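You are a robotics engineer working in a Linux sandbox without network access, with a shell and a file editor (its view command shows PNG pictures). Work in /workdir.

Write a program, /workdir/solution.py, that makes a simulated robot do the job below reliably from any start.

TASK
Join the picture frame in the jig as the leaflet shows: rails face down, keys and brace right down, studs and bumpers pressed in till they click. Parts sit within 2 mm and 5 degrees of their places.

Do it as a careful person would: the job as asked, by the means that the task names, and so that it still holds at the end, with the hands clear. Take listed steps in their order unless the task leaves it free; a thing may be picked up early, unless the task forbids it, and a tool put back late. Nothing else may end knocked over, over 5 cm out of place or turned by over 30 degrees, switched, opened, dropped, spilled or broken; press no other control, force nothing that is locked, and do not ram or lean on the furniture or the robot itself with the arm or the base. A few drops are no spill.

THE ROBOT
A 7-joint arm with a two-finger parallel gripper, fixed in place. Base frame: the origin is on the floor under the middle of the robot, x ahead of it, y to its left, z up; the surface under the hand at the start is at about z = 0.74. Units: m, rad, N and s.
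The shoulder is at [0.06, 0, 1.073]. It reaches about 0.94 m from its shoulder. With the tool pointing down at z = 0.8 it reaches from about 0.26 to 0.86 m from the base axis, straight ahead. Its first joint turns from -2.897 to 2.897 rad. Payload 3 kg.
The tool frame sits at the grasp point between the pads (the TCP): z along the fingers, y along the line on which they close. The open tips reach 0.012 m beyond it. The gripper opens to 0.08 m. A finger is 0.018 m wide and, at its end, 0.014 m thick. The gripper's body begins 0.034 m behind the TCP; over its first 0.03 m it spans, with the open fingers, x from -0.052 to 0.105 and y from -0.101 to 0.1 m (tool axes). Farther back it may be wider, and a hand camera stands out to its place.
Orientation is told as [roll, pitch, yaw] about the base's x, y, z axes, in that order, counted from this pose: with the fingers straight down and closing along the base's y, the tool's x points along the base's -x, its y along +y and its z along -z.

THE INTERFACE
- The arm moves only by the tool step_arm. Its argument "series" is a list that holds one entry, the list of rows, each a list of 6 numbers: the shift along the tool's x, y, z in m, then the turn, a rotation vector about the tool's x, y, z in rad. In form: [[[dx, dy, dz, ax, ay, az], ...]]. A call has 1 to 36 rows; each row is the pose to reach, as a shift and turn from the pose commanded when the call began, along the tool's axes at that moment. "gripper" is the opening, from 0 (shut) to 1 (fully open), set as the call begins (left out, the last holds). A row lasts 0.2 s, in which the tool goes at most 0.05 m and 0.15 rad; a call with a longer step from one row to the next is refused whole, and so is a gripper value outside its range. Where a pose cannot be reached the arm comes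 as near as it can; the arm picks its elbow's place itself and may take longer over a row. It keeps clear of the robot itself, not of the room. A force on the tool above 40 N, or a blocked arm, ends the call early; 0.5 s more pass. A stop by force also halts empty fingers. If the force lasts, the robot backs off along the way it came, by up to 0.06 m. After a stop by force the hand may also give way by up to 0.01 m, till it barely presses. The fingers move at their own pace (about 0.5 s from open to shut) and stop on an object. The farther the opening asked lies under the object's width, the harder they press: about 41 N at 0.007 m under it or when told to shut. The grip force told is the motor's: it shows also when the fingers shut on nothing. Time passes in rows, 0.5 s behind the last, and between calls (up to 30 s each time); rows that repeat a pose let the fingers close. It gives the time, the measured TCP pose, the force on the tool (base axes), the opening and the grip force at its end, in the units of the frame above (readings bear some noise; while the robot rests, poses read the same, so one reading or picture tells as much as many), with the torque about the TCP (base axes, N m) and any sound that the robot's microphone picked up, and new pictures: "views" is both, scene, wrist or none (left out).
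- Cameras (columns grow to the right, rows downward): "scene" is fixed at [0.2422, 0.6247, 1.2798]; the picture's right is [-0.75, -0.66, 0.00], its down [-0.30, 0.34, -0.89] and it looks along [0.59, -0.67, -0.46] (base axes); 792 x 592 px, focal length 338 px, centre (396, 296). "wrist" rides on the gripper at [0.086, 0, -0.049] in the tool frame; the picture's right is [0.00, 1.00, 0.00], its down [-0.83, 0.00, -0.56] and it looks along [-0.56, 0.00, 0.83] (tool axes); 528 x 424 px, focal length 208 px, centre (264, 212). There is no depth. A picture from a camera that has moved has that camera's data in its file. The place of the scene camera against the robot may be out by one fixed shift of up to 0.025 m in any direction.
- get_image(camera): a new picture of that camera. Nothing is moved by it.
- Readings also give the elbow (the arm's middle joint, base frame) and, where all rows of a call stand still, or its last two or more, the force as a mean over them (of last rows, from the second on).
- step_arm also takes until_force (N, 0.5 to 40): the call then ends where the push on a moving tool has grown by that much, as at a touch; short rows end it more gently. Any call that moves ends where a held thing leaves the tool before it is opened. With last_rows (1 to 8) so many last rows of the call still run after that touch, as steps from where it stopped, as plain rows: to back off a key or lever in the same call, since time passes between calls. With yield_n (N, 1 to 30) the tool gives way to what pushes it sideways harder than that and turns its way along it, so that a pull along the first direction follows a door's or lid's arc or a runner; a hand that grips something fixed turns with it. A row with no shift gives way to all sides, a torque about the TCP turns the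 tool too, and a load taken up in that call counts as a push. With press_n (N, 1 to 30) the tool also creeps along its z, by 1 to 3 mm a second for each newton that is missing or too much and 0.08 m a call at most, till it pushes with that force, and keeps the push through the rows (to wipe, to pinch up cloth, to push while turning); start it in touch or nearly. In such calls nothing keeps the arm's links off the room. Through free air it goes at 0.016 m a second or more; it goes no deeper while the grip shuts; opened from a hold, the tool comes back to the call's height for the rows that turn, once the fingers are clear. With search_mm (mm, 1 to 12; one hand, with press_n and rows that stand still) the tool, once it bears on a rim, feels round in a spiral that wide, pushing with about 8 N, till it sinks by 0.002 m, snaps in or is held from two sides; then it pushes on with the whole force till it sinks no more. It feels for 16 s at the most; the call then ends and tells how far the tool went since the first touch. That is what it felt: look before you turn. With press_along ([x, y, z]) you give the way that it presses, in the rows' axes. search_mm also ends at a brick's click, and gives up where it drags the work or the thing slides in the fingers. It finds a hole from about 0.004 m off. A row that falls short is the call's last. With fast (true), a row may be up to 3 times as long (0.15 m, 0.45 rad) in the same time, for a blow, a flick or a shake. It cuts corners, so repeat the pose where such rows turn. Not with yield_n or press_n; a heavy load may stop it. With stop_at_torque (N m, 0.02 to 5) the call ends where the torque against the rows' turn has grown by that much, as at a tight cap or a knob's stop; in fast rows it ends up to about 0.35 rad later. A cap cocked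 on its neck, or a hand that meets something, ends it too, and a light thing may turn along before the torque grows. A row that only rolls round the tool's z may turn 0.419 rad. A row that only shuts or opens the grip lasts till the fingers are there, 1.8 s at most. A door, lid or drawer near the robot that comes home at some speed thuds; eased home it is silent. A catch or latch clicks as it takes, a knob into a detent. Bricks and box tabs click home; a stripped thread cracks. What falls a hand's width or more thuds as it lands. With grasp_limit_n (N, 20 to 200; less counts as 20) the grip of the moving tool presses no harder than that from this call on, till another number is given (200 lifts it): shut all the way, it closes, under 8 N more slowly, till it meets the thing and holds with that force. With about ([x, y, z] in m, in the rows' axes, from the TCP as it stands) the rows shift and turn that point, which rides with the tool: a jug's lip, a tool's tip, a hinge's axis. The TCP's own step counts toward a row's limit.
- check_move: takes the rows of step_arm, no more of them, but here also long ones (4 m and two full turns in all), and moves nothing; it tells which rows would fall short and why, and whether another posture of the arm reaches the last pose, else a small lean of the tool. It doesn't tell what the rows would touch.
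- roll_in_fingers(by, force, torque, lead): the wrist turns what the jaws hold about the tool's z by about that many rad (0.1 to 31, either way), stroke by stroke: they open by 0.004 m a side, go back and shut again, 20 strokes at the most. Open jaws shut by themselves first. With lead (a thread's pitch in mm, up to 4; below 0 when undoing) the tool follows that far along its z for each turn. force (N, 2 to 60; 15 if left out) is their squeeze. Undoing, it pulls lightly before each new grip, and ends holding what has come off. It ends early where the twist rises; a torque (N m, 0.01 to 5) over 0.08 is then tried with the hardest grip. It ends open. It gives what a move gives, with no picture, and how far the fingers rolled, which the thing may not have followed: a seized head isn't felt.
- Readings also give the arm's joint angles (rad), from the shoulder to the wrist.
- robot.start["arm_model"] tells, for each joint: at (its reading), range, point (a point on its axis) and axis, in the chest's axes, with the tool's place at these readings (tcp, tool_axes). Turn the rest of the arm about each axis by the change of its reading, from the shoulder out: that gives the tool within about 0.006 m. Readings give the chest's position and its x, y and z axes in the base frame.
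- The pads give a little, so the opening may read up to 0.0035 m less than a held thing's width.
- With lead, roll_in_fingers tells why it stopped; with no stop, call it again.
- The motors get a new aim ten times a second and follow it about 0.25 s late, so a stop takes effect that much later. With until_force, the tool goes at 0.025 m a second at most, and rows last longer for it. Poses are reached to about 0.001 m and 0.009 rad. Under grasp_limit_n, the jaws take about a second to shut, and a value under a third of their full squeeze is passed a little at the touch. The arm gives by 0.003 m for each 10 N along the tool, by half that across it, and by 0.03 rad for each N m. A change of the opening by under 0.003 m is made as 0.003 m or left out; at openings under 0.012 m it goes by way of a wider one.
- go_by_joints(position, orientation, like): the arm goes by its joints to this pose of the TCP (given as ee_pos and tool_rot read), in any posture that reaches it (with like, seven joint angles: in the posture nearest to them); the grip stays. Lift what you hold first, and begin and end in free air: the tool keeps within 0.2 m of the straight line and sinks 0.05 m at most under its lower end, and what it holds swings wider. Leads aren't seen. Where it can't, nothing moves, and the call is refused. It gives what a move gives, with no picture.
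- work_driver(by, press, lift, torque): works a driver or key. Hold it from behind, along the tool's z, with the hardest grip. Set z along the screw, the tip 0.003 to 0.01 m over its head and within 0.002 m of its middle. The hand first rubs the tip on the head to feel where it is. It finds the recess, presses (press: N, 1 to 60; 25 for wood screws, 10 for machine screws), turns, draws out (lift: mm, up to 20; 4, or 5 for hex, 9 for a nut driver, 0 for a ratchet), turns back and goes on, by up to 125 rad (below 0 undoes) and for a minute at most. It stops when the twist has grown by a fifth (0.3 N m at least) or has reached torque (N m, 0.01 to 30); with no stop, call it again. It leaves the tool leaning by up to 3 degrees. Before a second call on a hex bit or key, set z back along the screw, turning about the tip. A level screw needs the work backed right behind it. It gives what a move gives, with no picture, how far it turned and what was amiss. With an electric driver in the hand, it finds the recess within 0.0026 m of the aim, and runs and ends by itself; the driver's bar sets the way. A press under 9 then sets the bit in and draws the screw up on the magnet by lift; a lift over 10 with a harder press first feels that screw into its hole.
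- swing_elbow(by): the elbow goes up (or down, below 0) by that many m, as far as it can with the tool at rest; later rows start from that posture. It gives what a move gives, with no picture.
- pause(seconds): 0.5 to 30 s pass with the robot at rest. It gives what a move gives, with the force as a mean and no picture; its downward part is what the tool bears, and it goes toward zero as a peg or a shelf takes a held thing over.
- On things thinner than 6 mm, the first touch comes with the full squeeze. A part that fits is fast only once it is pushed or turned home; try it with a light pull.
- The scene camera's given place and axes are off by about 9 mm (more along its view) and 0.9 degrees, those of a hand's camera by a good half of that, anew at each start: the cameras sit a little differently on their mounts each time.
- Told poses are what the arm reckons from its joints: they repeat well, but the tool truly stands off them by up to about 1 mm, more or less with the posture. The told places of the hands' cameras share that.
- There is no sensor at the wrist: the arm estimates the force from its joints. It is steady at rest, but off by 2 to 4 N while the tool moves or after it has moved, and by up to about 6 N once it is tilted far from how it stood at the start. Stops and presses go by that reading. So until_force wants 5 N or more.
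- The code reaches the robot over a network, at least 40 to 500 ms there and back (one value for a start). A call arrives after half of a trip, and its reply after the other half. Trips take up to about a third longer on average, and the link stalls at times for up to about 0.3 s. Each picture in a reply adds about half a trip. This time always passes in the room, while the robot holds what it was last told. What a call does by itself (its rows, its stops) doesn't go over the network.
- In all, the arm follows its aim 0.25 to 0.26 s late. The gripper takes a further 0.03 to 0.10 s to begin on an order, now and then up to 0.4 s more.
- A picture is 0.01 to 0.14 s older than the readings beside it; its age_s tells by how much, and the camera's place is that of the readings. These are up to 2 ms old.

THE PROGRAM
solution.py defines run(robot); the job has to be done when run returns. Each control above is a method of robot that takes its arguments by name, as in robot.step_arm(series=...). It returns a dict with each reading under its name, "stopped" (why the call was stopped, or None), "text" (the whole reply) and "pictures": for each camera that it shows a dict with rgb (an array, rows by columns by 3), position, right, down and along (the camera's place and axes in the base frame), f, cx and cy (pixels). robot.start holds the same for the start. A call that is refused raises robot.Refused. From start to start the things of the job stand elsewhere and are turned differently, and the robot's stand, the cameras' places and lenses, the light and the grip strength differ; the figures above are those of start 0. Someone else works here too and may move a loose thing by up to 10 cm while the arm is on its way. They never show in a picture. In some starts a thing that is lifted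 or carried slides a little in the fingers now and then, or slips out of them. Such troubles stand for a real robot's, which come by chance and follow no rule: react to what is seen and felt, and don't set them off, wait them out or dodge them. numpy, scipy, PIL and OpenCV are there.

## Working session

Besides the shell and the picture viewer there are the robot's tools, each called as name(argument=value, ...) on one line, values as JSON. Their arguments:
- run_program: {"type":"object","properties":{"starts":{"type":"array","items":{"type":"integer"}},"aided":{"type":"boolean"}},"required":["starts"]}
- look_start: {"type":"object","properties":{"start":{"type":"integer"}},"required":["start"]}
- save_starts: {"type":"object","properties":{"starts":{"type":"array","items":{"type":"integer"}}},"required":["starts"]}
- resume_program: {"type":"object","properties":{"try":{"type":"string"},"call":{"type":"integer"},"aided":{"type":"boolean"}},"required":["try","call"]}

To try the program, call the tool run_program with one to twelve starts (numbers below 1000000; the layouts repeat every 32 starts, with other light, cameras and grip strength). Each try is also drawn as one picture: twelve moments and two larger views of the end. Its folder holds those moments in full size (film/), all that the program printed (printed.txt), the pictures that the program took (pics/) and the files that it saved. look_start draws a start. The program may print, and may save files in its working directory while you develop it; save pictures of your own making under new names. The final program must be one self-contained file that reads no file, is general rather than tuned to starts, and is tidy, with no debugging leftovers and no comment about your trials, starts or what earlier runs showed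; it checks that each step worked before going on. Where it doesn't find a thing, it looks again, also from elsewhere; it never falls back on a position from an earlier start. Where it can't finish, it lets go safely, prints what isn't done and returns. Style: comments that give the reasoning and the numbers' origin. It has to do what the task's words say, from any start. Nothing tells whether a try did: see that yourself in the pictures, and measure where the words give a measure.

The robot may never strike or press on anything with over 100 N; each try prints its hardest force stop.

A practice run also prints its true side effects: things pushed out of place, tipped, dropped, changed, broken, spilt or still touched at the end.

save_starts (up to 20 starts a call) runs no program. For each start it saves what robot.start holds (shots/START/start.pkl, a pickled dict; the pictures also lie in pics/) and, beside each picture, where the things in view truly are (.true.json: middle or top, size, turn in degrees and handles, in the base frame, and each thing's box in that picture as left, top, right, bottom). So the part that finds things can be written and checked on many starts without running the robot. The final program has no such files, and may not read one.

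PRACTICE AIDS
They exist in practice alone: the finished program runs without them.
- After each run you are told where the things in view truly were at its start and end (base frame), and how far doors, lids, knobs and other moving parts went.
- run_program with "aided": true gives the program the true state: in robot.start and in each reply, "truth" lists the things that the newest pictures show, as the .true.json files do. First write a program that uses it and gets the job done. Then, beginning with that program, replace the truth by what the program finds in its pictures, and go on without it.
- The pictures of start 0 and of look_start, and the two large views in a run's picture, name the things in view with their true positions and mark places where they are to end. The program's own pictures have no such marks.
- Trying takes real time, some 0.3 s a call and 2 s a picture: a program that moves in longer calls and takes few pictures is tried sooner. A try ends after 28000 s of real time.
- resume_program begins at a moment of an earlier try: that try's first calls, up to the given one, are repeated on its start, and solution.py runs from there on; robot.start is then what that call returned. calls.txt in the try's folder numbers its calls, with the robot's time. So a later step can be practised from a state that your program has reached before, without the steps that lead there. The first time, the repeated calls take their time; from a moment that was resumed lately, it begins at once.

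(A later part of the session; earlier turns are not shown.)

```bash
cd /workdir && ls && cat src/a_shapes.py src/b_view.py
```

```text
cal0.npy
cal0.py
cal0b.npy
cal1.py
d0
data0.pkl
explore.py
fitgeo.py
geo.py
lib0.py
mont.py
pics
runs
shots
solution.py
src
start0
"""Joins the picture frame in the jig, in the leaflet's order: long rails, short rails,
keys, brace, studs, bumpers.

Lengths are in mm.  Once the jig is found, all poses are 4x4 matrices in the jig's frame:
origin under its middle on the green board, x along its long side, y away from the robot.
"""
import itertools

import cv2
import numpy as np
from scipy import ndimage
from scipy.spatial.transform import Rotation

PI = np.pi
UP = np.array([0.0, 0.0, 1.0])


# ---------------------------------------------------------------- poses

def pose(x=0.0, y=0.0, z=0.0, turn=(0.0, 0.0, 0.0)):
    T = np.eye(4)
    T[:3, :3] = cv2.Rodrigues(np.array(turn, float))[0]
    T[:3, 3] = x, y, z
    return T


def flat(x, y, z, yaw):
    return pose(x, y, z, (0, 0, yaw))


def pitched(angle):
    return pose(turn=(0, angle, 0))


def twist(T):
    """Shift and rotation vector of a pose."""
    return np.r_[T[:3, 3], Rotation.from_matrix(T[:3, :3]).as_rotvec()]


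def untwist(t):
    return pose(*t[:3], t[3:6])


inv = np.linalg.inv


def apply(T, points):
    return np.asarray(points, float) @ T[:3, :3].T + T[:3, 3]


def raised(T, dz):
    return pose(z=dz) @ T


def heading(T):
    return np.arctan2(T[1, 0], T[0, 0])


def apart(A, B):
    """Horizontal distance between two poses."""
    return np.hypot(*(A[:2, 3] - B[:2, 3]))


def wrap(angle, low=-PI):
    return (angle - low) % (2 * PI) + low


def ramp(value, zero, one):
    return np.clip((value - zero) / (one - zero), 0, 1)


# ---------------------------------------------------------------- the parts

class Shape:
    """A union of prisms (anticlockwise outline, lower z, upper z) with points along its edges."""

    def __init__(self, prisms, holes=(), spacing=1.5):
        self.prisms = [(np.array(o, float), z0, z1) for o, z0, z1 in prisms]
        self.holes = list(holes)
        self.corners = [np.vstack([np.c_[o, np.full(len(o), z)] for z in (z0, z1)])
                        for o, z0, z1 in self.prisms]
        self.vertices = np.vstack(self.corners)
        rows = []
        for k, (outline, z0, z1) in enumerate(self.prisms):
            rows += self._edge_rows(outline, z0, z1, spacing, k == 0)
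        for x, y in self.holes:
            rows += [r for r in self._edge_rows(circle(HOLE_R, 16)[::-1] + (x, y), -9, 0, 9, True)
                     if r[-1]]
        # Each point has its tangent, the normals of the two faces that meet there, and the
        # way across the second face.  `rim` marks the outline of the top face.
        self.points, self.tangents, self.normal, self.other, self.across, self.rim = (
            np.array(column) for column in zip(*rows))

    @staticmethod
    def _edge_rows(outline, z0, z1, spacing, is_top):
        ring = np.c_[outline, np.zeros(len(outline))]
        sides = np.roll(ring, -1, 0) - ring
        lengths = np.linalg.norm(sides, axis=1)
        normals = np.cross(sides / lengths[:, None], UP)
        rows = []
        for i, (start, side, length) in enumerate(zip(ring, sides, lengths)):
            # Long straight sides get fewer points, so that the short ones count in a fit.
            count = int(np.clip(length / spacing - 1, 1, 6 + length / 6))
            for s in np.arange(1, count + 1) / (count + 1):
                for z, sign in ((z1, 1), (z0, -1)):
                    rows.append((start + s * side + z * UP, side / length, sign * UP, normals[i],
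                                 -sign * (z1 - z0) * UP, is_top and sign > 0))
            count = int(np.clip((z1 - z0) / spacing - 1, 1, 5))
            for s in np.arange(1, count + 1) / (count + 1):
                rows.append((start + (z0 + s * (z1 - z0)) * UP, UP, normals[i - 1], normals[i],
                             0 * UP, False))
        return rows

    def contains(self, points):
        found = np.zeros(points.shape[:-1], bool)
        for outline, z0, z1 in self.prisms:
            level = (points[..., 2] > z0) & (points[..., 2] < z1)
            x, y = points[level][:, :1], points[level][:, 1:2]
            (ax, ay), (bx, by) = outline.T, np.roll(outline, 1, 0).T
            crossed = ((ay > y) != (by > y)) & (x < ax + (y - ay) * (bx - ax) / (by - ay + 1e-12))
            found[level] |= crossed.sum(1) % 2 == 1
        return found


def circle(radius, count=20):
    angles = np.arange(count) * 2 * PI / count
    return radius * np.c_[np.cos(angles), np.sin(angles)]


def oblong(length, width, x=0.0, y=0.0):
    return np.array([(1, -1), (1, 1), (-1, 1), (-1, -1)]) * (length / 2, width / 2) + (x, y)


def rail_shape(half, brace_pocket, holes):
    """Back up, y toward the middle of the frame: a back of 27 x 14 on a face of 32 x 7."""
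    along, inward = np.array([-1, 1]) / 2 ** 0.5, np.array([-1, -1]) / 2 ** 0.5
    neck = np.array([half - 16, 2.5])
    right = [(half, -13.5), neck - 3.3 * along, neck - 5.83 * along + 10.3 * inward,
             neck + 5.83 * along + 10.3 * inward, neck + 3.3 * along, (half - 27, 13.5)]
    if brace_pocket:
        right += [(6.35, 13.5), (9.35, 0.7)]
    right = np.array(right)
    face = [(half, -13.5), (half - 32, 18.5), (32 - half, 18.5), (-half, -13.5)]
    return Shape([(np.vstack([right, right[::-1] * (-1, 1)]), -14, 0), (face, -21, -14)], holes)


def corner_outline(sx, sy):
    outline = np.array([(127.4, 97.4), (75.4, 97.4), (75.4, 87.4), (117.4, 87.4), (117.4, 45.4),
                        (127.4, 45.4)]) * (sx, sy)
    return outline[::sx * sy]


# Sizes as measured in calibrated hand-camera pictures.  A part's origin is the middle of the
# face that ends up on top.
HOLE_R = 3.1
BRACE_END = np.array([(57.6, -11), (57.6, -6.05), (70.5, -9.05), (70.5, 9.05), (57.6, 6.05),
                      (57.6, 11)])
SHAPES = {
    "bottom rail": rail_shape(115, True, [(-62, 0), (62, 0)]),
    "plain rail": rail_shape(115, True, []),
    "short rail": rail_shape(85, False, [(0, 0)]),
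    "key": Shape([([(10, -5.5), (10, 5.5), (0, 3), (-10, 5.5), (-10, -5.5), (0, -3)], -14, 0)]),
    "brace": Shape([(np.vstack([BRACE_END, -BRACE_END]), -14, 0)]),
    "stud": Shape([(circle(8), -8, 0), (circle(4.5), -13, -8), (circle(8), -16, -13),
                   (circle(2.9, 12), -25, -16)]),
    "bumper": Shape([(circle(9), -12, 0), (circle(2.9, 12), -21, -12)]),
}
CORNER_SIGNS = [(-1, -1), (1, -1), (1, 1), (-1, 1)]
CORNERS = [Shape([(corner_outline(*signs), 12, 21)], spacing=3) for signs in CORNER_SIGNS]

# Heights over the green board.
TABLE_Z, PLATE_Z, CORNER_Z, FRAME_Z, HOLDER_Z, KEY_BLOCK_Z = -9.0, 12.0, 21.0, 33.0, 14.0, 12.0
# What is fixed, as (length, width, x, y, top), the lower first.
BOARD = (880, 330, 0, 20, 0.0)
HOLDERS = [(90, 36, 235, -90, HOLDER_Z), (90, 36, -240, -90, HOLDER_Z)]
KEY_BLOCK = (60, 190, 385, -20, KEY_BLOCK_Z)
FIXTURES = [BOARD, (270, 210, 0, 0, PLATE_Z), KEY_BLOCK] + HOLDERS


def ground(x, y):
    """Height of the fixed surface at a point."""
    return max([top for length, width, cx, cy, top in FIXTURES
                if abs(x - cx) < length / 2 and abs(y - cy) < width / 2], default=TABLE_Z)


def hand_boxes(opening):
    """Lower and upper corners of boxes round the fingers, in the tool's frame."""
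    boxes = []
    for side in (-1, 1):
        for x, inner, outer, z0, z1 in ((9, 0, 14.5, -6, 12.3), (10, 4, 21, -16, -6),
                                        (10.5, 4, 27, -40, -16)):
            y0, y1 = sorted((side * (opening / 2 + inner), side * (opening / 2 + outer)))
            boxes.append(((-x, y0, z0), (x, y1, z1)))
    return np.array(boxes + [((-24, -101, -100), (24, 101, -34))], float)


def box_corners(low, high):
    return np.array(list(itertools.product(*zip(low, high))), float)


# ---------------------------------------------------------------- pictures

def camera_pose(picture):
    """The told pose of a picture's camera in the base frame."""
    u, _, v = np.linalg.svd(np.array([picture["right"], picture["down"], picture["along"]]).T)
    T = pose(*1e3 * np.array(picture["position"]))
    T[:3, :3] = u @ v
    return T


class View:
    """A picture with the pose of its camera and, for the hand's camera, of the tool."""

    def __init__(self, picture, camera, tool=None, opening=80.0, grey=None):
        self.rgb = np.asarray(picture["rgb"], np.float32)
        self.f = picture["f"]
        self.centre = np.array([picture["cx"], picture["cy"]]) - 0.5
        self.size = np.array(self.rgb.shape[1::-1])
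        self.camera, self.tool, self.opening = camera, tool, opening
        self.grey = np.ones(3) if grey is None else grey
        self.load = None
        self._maps = {}

    @property
    def eye(self):
        return self.camera[:3, 3]

    def project(self, points):
        q = (points - self.eye) @ self.camera[:3, :3]
        return self.centre + self.f * q[..., :2] / np.maximum(q[..., 2:], 1.0)

    def on_plane(self, pixel, z):
        ray = self.camera[:3, :3] @ np.r_[(pixel - self.centre) / self.f, 1]
        return self.eye + ray * (z - self.eye[2]) / min(ray[2], -1e-3)

    def sees(self, points, border=4):
        """Which points lie in the picture and are not behind the hand."""
        uv = self.project(points)
        seen = np.all((uv > border) & (uv < self.size - 1 - border), -1)
        seen &= (points - self.eye) @ self.camera[:3, 2] > 15
        if self.tool is not None:
            start = apply(inv(self.tool), self.eye)
            ray = apply(inv(self.tool), points) - start + 1e-9
            for low, high in hand_boxes(self.opening):
                a, b = (low - 1 - start) / ray, (high + 1 - start) / ray
                enter, leave = np.minimum(a, b).max(-1), np.maximum(a, b).min(-1)
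                seen &= (enter > leave) | (enter > 1) | (leave < 0)
        return seen

    def silhouette(self, shape, T, window=None, zoom=1):
        """The picture region that a part covers, in a window (left, top, width, height)."""
        left, top, width, height = window or (0, 0, *self.size)
        mask = np.zeros((height * zoom, width * zoom), np.uint8)
        for corners in shape.corners:
            uv = (self.project(apply(T, corners)) - (left, top) + 0.5) * zoom - 0.5
            uv = np.rint(np.clip(uv, -1e4, 1e4) * 16).astype(np.int32)
            n = len(uv) // 2
            if n >= 12 and len(shape.prisms[0][0]) == 20:
                cv2.fillConvexPoly(mask, cv2.convexHull(uv), 255, shift=4)
                continue
            for face in [uv[:n], uv[n:]] + [uv[[i, i - 1 if i else n - 1, (i - 1) % n + n, i + n]]
                                            for i in range(n)]:
                cv2.fillPoly(mask, [face], 255, shift=4)
        return cv2.resize(mask, (width, height), interpolation=cv2.INTER_AREA) / np.float32(255)

    def clear(self):
        """Mask of the pixels that neither the hand nor what it holds covers."""
        if "clear" not in self._maps:
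            mask = np.ones(self.rgb.shape[:2], np.uint8)
            if self.tool is not None:
                for low, high in hand_boxes(self.opening):
                    uv = self.project(apply(self.tool, box_corners(low - 1.5, high + 1.5)))
                    cv2.fillConvexPoly(mask, cv2.convexHull(np.int32(np.clip(uv, -1e4, 1e4))), 0)
            if self.load:
                mask[cv2.dilate(self.silhouette(*self.load), np.ones((9, 9))) > 0] = 0
            self._maps["clear"] = mask.astype(np.float32)
        return self._maps["clear"]

    def tints(self):
        """Log ratios red/green and blue/green, which shade hardly alters, and brightness."""
        if "tints" not in self._maps:
            r, g, b = cv2.split(np.log(cv2.GaussianBlur(self.rgb, (0, 0), 0.6)
                                       / np.float32(self.grey) + 6))
            self._maps["tints"] = r - g, b - g, g
        return self._maps["tints"]

    def colour(self, name):
        """How surely each pixel shows this material, from 0 to 1."""
        if name not in self._maps:
            red, blue, light = self.tints()
            if name == "red":
                sure = ramp(red, 0.55, 0.8) * ramp(blue, -0.9, -0.6)
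            self._maps[name] = np.float32(sure)
        return self._maps[name]

    def from_above(self, image, area, z, cell):
        """An image laid out on the plane at height z over (x0, y0, x1, y1), with its valid part."""
        x, y = np.meshgrid(np.arange(area[0], area[2], cell), np.arange(area[1], area[3], cell))
        points = np.dstack([x, y, np.full(x.shape, z)])
        uv = np.float32(self.project(points))
        valid = cv2.remap(self.clear(), uv, None, cv2.INTER_NEAREST)
        valid *= (points - self.eye) @ self.camera[:3, 2] > 15
        return cv2.remap(image, uv, None, cv2.INTER_LINEAR) * valid, valid

    def visible_edges(self, shape, T, rim_only, held=False):
        """Indices of the edge points of a part that show as single clean edges."""
        local_eye = apply(inv(T), self.eye)
        ray = local_eye - shape.points
        ray /= np.linalg.norm(ray, axis=1, keepdims=True)
        first, second = (ray * shape.normal).sum(1) > 0, (ray * shape.other).sum(1) > 0
        # Where both faces show, the second must be wide enough to tell its two edges apart.
        span = np.abs((np.cross(shape.across, shape.tangents) * ray).sum(1))
        span *= self.f / np.linalg.norm(local_eye - shape.points, axis=1)
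        good = (first != second) | (first & second & (span > 3.5))
        if rim_only:
            good &= shape.rim
        index = np.flatnonzero(good)
        index = index[self.sees(apply(T, shape.points[index]))]
        if self.load and not held:
            u, v = np.int32(np.rint(self.project(apply(T, shape.points[index])))).T
            index = index[self.clear()[v, u] > 0]
        if not rim_only:
            start = shape.points[index] + 0.2 * (shape.normal[index] + shape.other[index])
            march = start[:, None] + ray[index, None] * np.array([1, 2.5, 5, 8, 12, 17, 24])[:, None]
            index = index[~shape.contains(march).any(1)]
        return index

    def find_edges(self, points, tangents, reach):
        """The strongest colour step within `reach` pixels across each projected edge point.

        Returns where it lies, the edge's normal in the picture, and a weight (0: no edge).
        """
        uv = self.project(points)
        along = self.project(points + 0.1 * tangents) - uv
        along /= np.linalg.norm(along, axis=1, keepdims=True) + 1e-12
        normal = along[:, ::-1] * (1, -1)
        steps = np.arange(-reach - 1.5, reach + 1.51, 0.25)
        line = uv[:, None] + steps[:, None] * normal[:, None]
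        profile = sum(cv2.remap(self.rgb, np.float32(line + k * along[:, None]), None,
                                cv2.INTER_CUBIC, borderMode=cv2.BORDER_REPLICATE)
                      for k in (-1, 0, 1)) / 3
        slope = 4 * np.linalg.norm(ndimage.gaussian_filter1d(profile, 2.0, axis=1, order=1), axis=2)
        peak = (slope >= np.roll(slope, 1, 1)) & (slope >= np.roll(slope, -1, 1))
        peak &= np.abs(steps) <= reach
        best = np.argmax(peak * slope * np.exp(-0.5 * (steps / reach) ** 2), 1).clip(1, len(steps) - 2)
        row = np.arange(len(best))
        a, b, c = slope[row, best - 1], slope[row, best], slope[row, best + 1]
        offset = steps[best] + 0.125 * (a - c) / np.minimum(a - 2 * b + c, -1e-6)
        contrast = b / (profile[row, best].max(1) + 30)
        weight = peak[row, best] * ramp(contrast, 0.025, 0.08)
        return uv + offset[:, None] * normal, normal, weight


def settle(misfit, weight, start, prior, spread, scale, rounds=4):
    """Gauss-Newton on misfit(x), in pixels, heedless of points far more than `scale` off.

    `spread` tells how far each unknown may be expected to lie from `prior`.
    """
    x = start.copy()
    for _ in range(rounds):
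        r = misfit(x)
        steps = np.minimum(spread, 1.0) * 1e-3
        J = np.array([(misfit(x + step) - r) / step.sum() for step in np.diag(steps)]).T
        # Neighbouring points share their errors, so each counts as good to one pixel only.
        w = weight / (1 + (r / scale) ** 2)
        H = J.T @ (J * w[:, None]) + np.diag(spread ** -2.0)
        x -= np.linalg.solve(H, J.T @ (w * r) + (x - prior) / spread ** 2)
    return x


def fit_edges(shape, T, views, spread, reaches=(3, 2, 1.5), rim_only=True, held=False,
              prior=None, select=None):
    """Moves a part's pose till its edges lie on those in the views.

    `spread` is the doubt about the prior pose along and about the part's own axes.  Returns
    the pose, the share of its visible edge points that were found, and their number.
    """
    prior = T if prior is None else prior
    x, spread = twist(inv(prior) @ T), np.array(spread, float)
    for reach in reaches:
        seen = []
        for view in views:
            index = view.visible_edges(shape, T, rim_only, held)
            if select is not None:
                index = index[select[index]]
            if len(index):
                seen.append((view, shape.points[index], *view.find_edges(
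                    apply(T, shape.points[index]), shape.tangents[index] @ T[:3, :3].T, reach)))
        if not seen:
            return T, 0.0, 0

        def misfit(x):
            moved = prior @ untwist(x)
            return np.concatenate([((view.project(apply(moved, points)) - uv) * normal).sum(1)
                                   for view, points, uv, normal, _ in seen])

        weight = np.concatenate([s[-1] for s in seen])
        x = settle(misfit, weight, x, np.zeros(6), spread, reach / 3)
        T = prior @ untwist(x)
    return T, np.mean((np.abs(misfit(x)) < 1) & (weight > 0.2)), len(weight)


def match_outline(image, valid, outlines, area, cell, angles, rim):
    """Best fit of outlines, surrounded by `rim` mm of something else, for every place.

    Returns the score, 1 at most, and its angle, as maps like `image`.
    """
    radius = int((max(np.linalg.norm(o, axis=1).max() for o in outlines) + rim) / cell) + 2
    signed = np.float32((image - 0.5) * valid)
    best, best_angle = np.full(image.shape, -1, np.float32), np.zeros(image.shape)
    brush = cv2.getStructuringElement(cv2.MORPH_ELLIPSE, (2 * int(rim / cell) + 1,) * 2)
    for angle in angles:
        inside = np.zeros((2 * radius + 1,) * 2, np.uint8)
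        turn = flat(0, 0, 0, angle)[:2, :2]
        cv2.fillPoly(inside, [np.int32((o @ turn.T / cell + radius) * 16) for o in outlines], 1,
                     shift=4)
        around = cv2.dilate(inside, brush) - inside
        kernel = np.float32(inside / inside.sum() - around / around.sum())
        score = cv2.filter2D(signed, -1, kernel, borderType=cv2.BORDER_CONSTANT)
        best_angle[score > best] = angle
        best = np.maximum(best, score)
    return best, best_angle
```

```bash
cd /workdir && cat src/c_arm.py src/d_jig.py src/x_collect.py src/dev.py; cat mont.py; cat /tmp/dump2.py
```

```text
# ---------------------------------------------------------------- the arm

FINGERS_DOWN = np.diag([-1.0, 1.0, -1.0, 1.0])
TIP = 12.3          # the fingertips lie this far beyond the TCP
# The last joint's range, less a margin, as the hand's heading off the arm's own direction.
YAW_RANGE = (-1.9, 3.5)
STRETCH = 706.0     # shoulder to wrist; the arm is straight at 719


def hand(x, y, z, yaw, tilt=0.0):
    """Tool pose with the camera behind as seen along `yaw`; a positive tilt lifts the camera."""
    return flat(x, y, z, yaw) @ pitched(tilt) @ FINGERS_DOWN


def yaw_of(tool):
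    return np.arctan2(-tool[0, 1], tool[1, 1])


class Arm:
    """The robot's controls in the working frame."""

    def __init__(self, robot):
        self.robot, self.reply = robot, robot.start
        self.base = np.eye(4)
        self.grey = None
        model = robot.start["arm_model"]
        self._shoulder = 1e3 * (np.array(model["point"][0]) + robot.start["chest position"])
        self.told_mount = inv(self.tool) @ camera_pose(robot.start["pictures"]["wrist"])
        self.mount_error = np.eye(4)
        self.load = None

    @property
    def tool(self):
        T = pose(*1e3 * np.array(self.reply["ee_pos"]))
        T[:3, :3] = Rotation.from_euler("xyz", self.reply["tool_rot"]).as_matrix()
        return self.base @ T @ FINGERS_DOWN

    @property
    def shoulder(self):
        return apply(self.base, self._shoulder)

    @property
    def opening(self):
        return 1e3 * self.reply["grip_width"]

    @property
    def stopped(self):
        return self.reply["stopped"] or ""

    @property
    def mount(self):
        return self.told_mount @ self.mount_error

    def view(self):
        """The hand camera's picture of the last reply, or a new one."""
        pictures = self.reply.get("pictures") or self.robot.get_image(camera="wrist")["pictures"]
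        told = self.base @ camera_pose(pictures["wrist"])
        view = View(pictures["wrist"], told @ self.mount_error, told @ inv(self.told_mount),
                    self.opening, self.grey)
        if self.load:
            view.load = self.load[0], view.tool @ self.load[1]
        return view

    def bearing(self, point):
        x, y = np.subtract(point[:2], self.shoulder[:2])
        return np.arctan2(y, x)

    def wrist_yaw(self, tool):
        """The hand's heading off the arm's direction, cut in the middle of what it can't reach."""
        return wrap(yaw_of(tool) - self.bearing(tool[:3, 3]), np.mean(YAW_RANGE) - PI)

    def stretch(self, tool):
        """Shoulder to wrist, which is 207 behind the TCP and 88 beside the tool's axis."""
        way = self.shoulder - apply(tool, (0, 0, -207))
        along = way @ tool[:3, 2]
        return np.hypot(along, np.sqrt(way @ way - along ** 2) - 88)

    def reaches(self, tool):
        return self.stretch(tool) < STRETCH and YAW_RANGE[0] < self.wrist_yaw(tool) < YAW_RANGE[1]

    def run(self, poses, opening=None, look=False, **options):
        """Goes through poses, one a row.  Rows count from the measured pose, which takes out
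        the arm's standing error."""
        if opening is not None:
            options["gripper"] = float(np.clip(opening / 80, 0, 1))
        start = inv(self.tool)
        rows = [(twist(start @ T) * (1e-3, 1e-3, 1e-3, 1, 1, 1)).tolist() for T in poses]
        self.reply = self.robot.step_arm(series=[rows], views="wrist" if look else "none", **options)
        note("  run", len(rows), twist(poses[-1])[:3], "->", twist(self.tool)[:3], self.reply["contact_force"], round(self.opening, 1), options, self.stopped[:60], [(k, v) for k, v in self.reply.items() if k not in STD])  #D

    def line(self, start, goal, step):
        """Poses from start to goal, turning the hand the way round that its joint allows."""
        way = goal[:3, 3] - start[:3, 3]
        yaw = (self.wrist_yaw(goal) - self.wrist_yaw(start)
               + wrap(self.bearing(goal[:3, 3]) - self.bearing(start[:3, 3])))
        lean = twist(inv(flat(0, 0, 0, yaw) @ start) @ goal)[3:]
        count = int(max(np.linalg.norm(way) / step, (abs(yaw) + np.linalg.norm(lean)) / 0.13)) + 1
        poses = []
        for s in np.arange(1, count + 1) / count:
            T = flat(0, 0, 0, s * yaw) @ start @ pose(turn=s * lean)
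            T[:3, 3] = start[:3, 3] + s * way
            poses.append(T)
        return poses

    def move(self, *goals, step=40.0, rest=0, look=False, **options):
        """Moves straight from goal to goal, `step` mm a row.  False if it was stopped."""
        poses = [self.tool]
        for goal in goals:
            poses += self.line(poses[-1], goal, step)
        # A picture may be 0.14 s older than the readings: the arm has to be at rest by then.
        poses = poses[1:] + poses[-1:] * max(rest, 2 * look)
        while poses:
            # Calls are cut so that no row turns by more than half a turn from their start.
            turned = np.cumsum([np.linalg.norm(twist(inv(a) @ b)[3:])
                                for a, b in zip([self.tool] + poses, poses[:36])])
            count = int(np.sum(turned < 3.0))
            self.run(poses[:count], look=look and count == len(poses), **options)
            poses = poses[count:]
            if self.stopped:
                return False
        return True

    def travel(self, goal, height, **options):
        """Goes to a pose by way of a safe height of the TCP."""
        here = self.tool
        way = [raised(T, height - T[2, 3]) for T in (here, goal) if T[2, 3] < height - 1]
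        return self.move(*way, goal, **options)

    def camera_at(self, x, y, z, yaw, tilt=0.0):
        """Tool pose that puts the camera at a point, or as near to it as the arm reaches."""
        tool = hand(0, 0, 0, yaw, tilt)
        tool[:3, 3] = (x, y, z) - (tool @ self.mount)[:3, 3]
        bearing = self.bearing(tool[:3, 3])
        while self.stretch(tool) > STRETCH - 6:
            tool = pose(-5 * np.cos(bearing), -5 * np.sin(bearing)) @ tool
        return tool


# ---------------------------------------------------------------- finding the jig

class Stuck(Exception):
    """The job can't go on."""


def spot_jig(view, z):
    """The likeliest pose of the jig's four red corners in a view, and its score."""
    area, cell = (-500, -1000, 1100, 1000), 4.0
    red, valid = view.from_above(view.colour("red"), area, z + CORNER_Z, cell)
    rows, columns = np.nonzero(red > 0.5)
    if len(rows) < 20:
        return 0.0, None
    r0, c0 = max(rows.min() - 60, 0), max(columns.min() - 60, 0)
    part = np.s_[r0:rows.max() + 60, c0:columns.max() + 60]
    score, angle = match_outline(red[part], valid[part], [c.prisms[0][0] for c in CORNERS], area,
                                 cell, np.radians(np.arange(0, 180, 3)), 16)
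    row, column = np.unravel_index(score.argmax(), score.shape)
    x, y = area[0] + cell * (column + c0), area[1] + cell * (row + r0)
    # The jig looks the same from both sides; the leaflet's reader stands where the robot does.
    yaw = angle[row, column]
    return score.max(), flat(x, y, z, yaw if np.sin(np.arctan2(y, x) - yaw) > 0 else yaw + PI)


def find_jig(arm):
    """Sets the working frame on the jig, to a few mm."""
    z = 740 - TABLE_Z
    scene = arm.robot.start["pictures"]["scene"]
    guesses = [spot_jig(view, z) for view in (arm.view(), View(scene, camera_pose(scene)))]
    spots = [T[:2, 3] for score, T in sorted(guesses, key=lambda g: -g[0]) if score > 0.15]
    spots += [640 * np.array([np.cos(a), np.sin(a)]) for a in (0, 0.7, -0.7, 1.4, -1.4)]
    for _ in range(10):
        if not spots:
            break
        spot = spots.pop(0)
        bearing = arm.bearing(spot)
        x, y = spot - 110 * np.array([np.cos(bearing), np.sin(bearing)])
        arm.travel(arm.camera_at(x, y, z + 290, bearing), z + 200, look=True, opening=80)
        score, T = spot_jig(arm.view(), z)
        note("jig", [g[0] for g in guesses], score)  #D
        if score > 0.2 and np.hypot(*(T[:2, 3] - spot)) > 80:
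            spots.insert(0, T[:2, 3])
        elif score > 0.4:
            arm.base = inv(T)
            return
    raise Stuck("the jig is not to be seen")


def calibrate(arm):
    """Finds the jig's exact pose and the camera's true seat from views of the red corners.

    Turning the hand between views shows the camera's sideways error, tilting it the rest.
    """
    views = []
    for x, y, z, yaw, tilt in ((0, -90, 235, 0, 0), (0, -20, 165, 0, 0.45), (-50, -60, 125, -0.8, 0),
                               (-120, -60, 110, -1.3, 0), (-50, -110, 110, 0.4, -0.2),
                               (50, -110, 110, -0.4, 0), (120, -60, 110, 1.3, 0), (50, -20, 150, 1.3, 0.4)):
        arm.travel(arm.camera_at(x, y, z, PI / 2 + yaw, tilt), 75, look=True)
        views.append(arm.view())
    return solve_calibration(arm, views)


def solve_calibration(arm, views):
    told = [view.camera @ inv(arm.mount_error) for view in views]
    # Unknowns: the camera's shift and turn on its mount, the jig's shift and turn, and how far
    # blur makes red spread beyond an outline.
    spread = np.array([6, 6, 6, 0.015, 0.015, 0.015, 20, 20, 10, 0.003, 0.003, 0.1, 0.3])
    x = np.zeros(13)

    def set_cameras(x):
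        for view, camera in zip(views, told):
            view.camera = inv(untwist(x[6:])) @ camera @ untwist(x)

    for count, reach in ((1, 8), (1, 4), (2, 8), (2, 4), (99, 16), (99, 10), (99, 5), (99, 3), (99, 2), (99, 1.5)):
        set_cameras(x)
        seen = []
        for view in views[:count]:
            for corner in CORNERS:
                index = view.visible_edges(corner, np.eye(4), True)
                # The inner faces are bevelled, and while the fit is coarse only outlines
                # against the background can be told from their neighbours.
                outer = (np.abs(corner.points[index, :2]) > (120, 90)).any(1)
                end = (np.abs(corner.points[index, :2]) < (75.5, 45.5)).any(1)
                hidden = ((view.eye - corner.points[index]) * corner.other[index]).sum(1) < 0
                keep = (outer | end) & (hidden | (reach < 2.5))
                if keep.any():
                    points = corner.points[index[keep]]
                    uv, normal, weight = view.find_edges(points, corner.tangents[index[keep]], reach)
                    out = view.project(points + corner.other[index[keep]]) - view.project(points)
                    normal *= np.sign((out * normal).sum(1, keepdims=True))
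                    if reach > 2.5:
                        red = [cv2.remap(view.colour("red"), np.float32(uv + k * normal)[None], None,
                                         cv2.INTER_LINEAR)[0] for k in (-2, 2)]
                        weight *= red[0] > red[1] + 0.3
                    seen.append((view, points, uv, normal, hidden[keep], weight))
        if not seen:
            return False

        def misfit(x):
            set_cameras(x)
            return np.concatenate([((view.project(points) - uv) * normal).sum(1) + x[12] * hidden
                                   for view, points, uv, normal, hidden, _ in seen])

        weight = np.concatenate([s[-1] for s in seen])
        x = settle(misfit, weight, x, np.zeros(13), spread, reach / 3)
    found = np.mean((np.abs(misfit(x)) < 1) & (weight > 0.2))
    arm.mount_error = untwist(x)
    arm.base = inv(untwist(x[6:])) @ arm.base
    plate = np.array([(px, py, PLATE_Z) for px in range(-60, 61, 10) for py in range(-40, 41, 10)])
    u, v = np.int32(views[0].project(plate)).T
    grey = np.median(views[0].rgb[v, u], 0)
    arm.grey = grey / grey[1]
    note("calib", x[:3], np.degrees(x[3:6]), "jig", twist(inv(arm.base))[:3], np.degrees(twist(inv(arm.base))[3:]), "bias", x[12], "found", found, len(weight), "rms", 1.48 * np.median(np.abs(misfit(x))), "grey", grey)  #D
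    return found > 0.6

def run(robot):
    arm = Arm(robot)
    find_jig(arm)
    calibrate(arm)
    T = {}
    def upd():
        for t in arm.reply.get('truth', []):
            c = apply(arm.base, 1e3 * np.array(t['centre']))
            if t['name'] in ('hanging stud', 'rubber bumper', 'dovetail key'): T[tuple(t['centre'])] = c
    keep = []
    for x, y in ((300, -60), (300, -270), (0, -270), (-300, -270), (-330, -60)):
        arm.travel(arm.camera_at(x, y, 230, PI / 2), 75, look=True); upd(); keep.append(('survey', len(_LOG)))
    for c in sorted(T.values(), key=lambda c: c[0]):
        if c[0] > 370 and abs(c[1]+45) > 10: continue
        arm.travel(arm.camera_at(c[0], c[1] - 10, 125, PI / 2), 63, look=True); keep.append(('above', len(_LOG)))
        arm.travel(arm.camera_at(c[0], c[1] - 86, 105, PI / 2), 56, look=True); keep.append(('oblique', len(_LOG)))
    _pickle.dump((arm.base, arm.mount_error, arm.told_mount, arm.grey, keep), open('state.pkl', 'wb'))


# ---- development harness
import pickle as _pickle, time as _time, traceback as _tb
STD = {'stopped','text','time_s','ee_pos','tool_rot','contact_force','ft_torque','grip_width','gripper_force','joint angles','elbow',"joints allow a turn about the tool's z of",'chest position','chest axes','pictures','truth','mean force'}
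_LOG = []
_F = [None]
def _fmt(a):
    if isinstance(a, np.ndarray): return np.array2string(a, precision=2, suppress_small=True, max_line_width=300, separator=' ')
    if isinstance(a, (float, np.floating)): return '%.2f' % a
    if isinstance(a, list): return '[' + ' '.join(_fmt(b) for b in a) + ']'
    return str(a)
def note(*a):
    s = '#%d ' % len(_LOG) + ' '.join(_fmt(x) for x in a)
    if _F[0]: _F[0].write(s + '\n'); _F[0].flush()
    else: print(s)
class _Rec:
    def __init__(s, r):
        s._r = r; s.start = r.start; s.Refused = r.Refused
    def __getattr__(s, n):
        f = getattr(s._r, n)
        def g(**k):
            r = f(**k); d = dict(r)
            d['pictures'] = {c: {**p, 'rgb': cv2.imencode('.png', p['rgb'])[1]} for c, p in (r.get('pictures') or {}).items()}
            _LOG.append((n, k, d)); return r
        return g
_run = run
def run(robot):
    _F[0] = open('notes.txt', 'w'); t = _time.process_time()
    try: _run(_Rec(robot))
    except Exception: note(_tb.format_exc()); print(_tb.format_exc()[-600:])
    finally:
        note('cpu', _time.process_time() - t)
        _pickle.dump((dict(robot.start), _LOG), open('log.pkl', 'wb'))
import sys,cv2,numpy as np
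# mont.py out scale cols files...
out,sc,cols=sys.argv[1],float(sys.argv[2]),int(sys.argv[3])
ims=[]
for f in sys.argv[4:]:
    crop=None
    if '@' in f: f,c=f.split('@'); crop=list(map(int,c.split(',')))
    im=cv2.imread(f)
    if crop: im=im[crop[1]:crop[3],crop[0]:crop[2]]
    im=cv2.resize(im,None,fx=sc,fy=sc,interpolation=cv2.INTER_CUBIC if sc>1 else cv2.INTER_AREA)
    cv2.putText(im,f.split('/')[-1][:-4],(3,12),0,.45,(0,255,255),1)
    ims.append(im)
h=max(i.shape[0] for i in ims); w=max(i.shape[1] for i in ims)
rows=(len(ims)+cols-1)//cols
M=np.zeros((rows*h,cols*w,3),np.uint8)
for k,i in enumerate(ims): M[k//cols*h:k//cols*h+i.shape[0],k%cols*w:k%cols*w+i.shape[1]]=i
cv2.imwrite(out,M)
import json,sys,pickle,numpy as np
for s in range(32):
    th={}
    for c in ('scene','wrist'):
        t=json.load(open(f'shots/{s}/pics/000_{c}.true.json'))['things']
        for x in t:
            k=(x['name'],tuple(x['centre']))
            if k not in th: th[k]=x
    th=list(th.values())
    j=[x for x in th if x['name']=='corner jig']
    b=[x for x in th if x['name']=='green work board']
    keys=sorted([x for x in th if x['name']=='dovetail key'],key=lambda x:x['centre'][0])
    if j: c=np.array(j[0]['centre'][:2]); yaw=j[0]['yaw']
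    elif len(keys)==4:
        yaw=keys[0]['yaw']; a=np.radians(yaw); R=np.array([[np.cos(a),np.sin(a)],[-np.sin(a),np.cos(a)]])
        c=np.mean([k['centre'][:2] for k in keys],0)-R.T@[.385,-.02]
    else: print(s,'?',[(x['name'],x['centre'],x['yaw']) for x in keys]); continue
    a=np.radians(yaw); R=np.array([[np.cos(a),np.sin(a)],[-np.sin(a),np.cos(a)]])
    o='%2d (%.3f %.3f %4.0f) '%(s,c[0],c[1],yaw)
    for x in sorted(th,key=lambda x:x['name']):
        if x['name'] in('corner jig','green work board'): continue
        p=R@(np.array(x['centre'][:2])-c)
        if x['name']=='dovetail key':
            if abs(p[0]-.385)<.002 and x['tilt']==0 and x['centre'][2]==.768: continue
        o+='%s(%d,%d,%d,%d%s) '%(x['name'][:2]+x['name'].split()[1][0],p[0]*1e3,p[1]*1e3,x['centre'][2]*1e3-700,(x['yaw']-yaw+180)%360-180,' T%d'%x['tilt'] if x['tilt'] else '')
    print(o)
```

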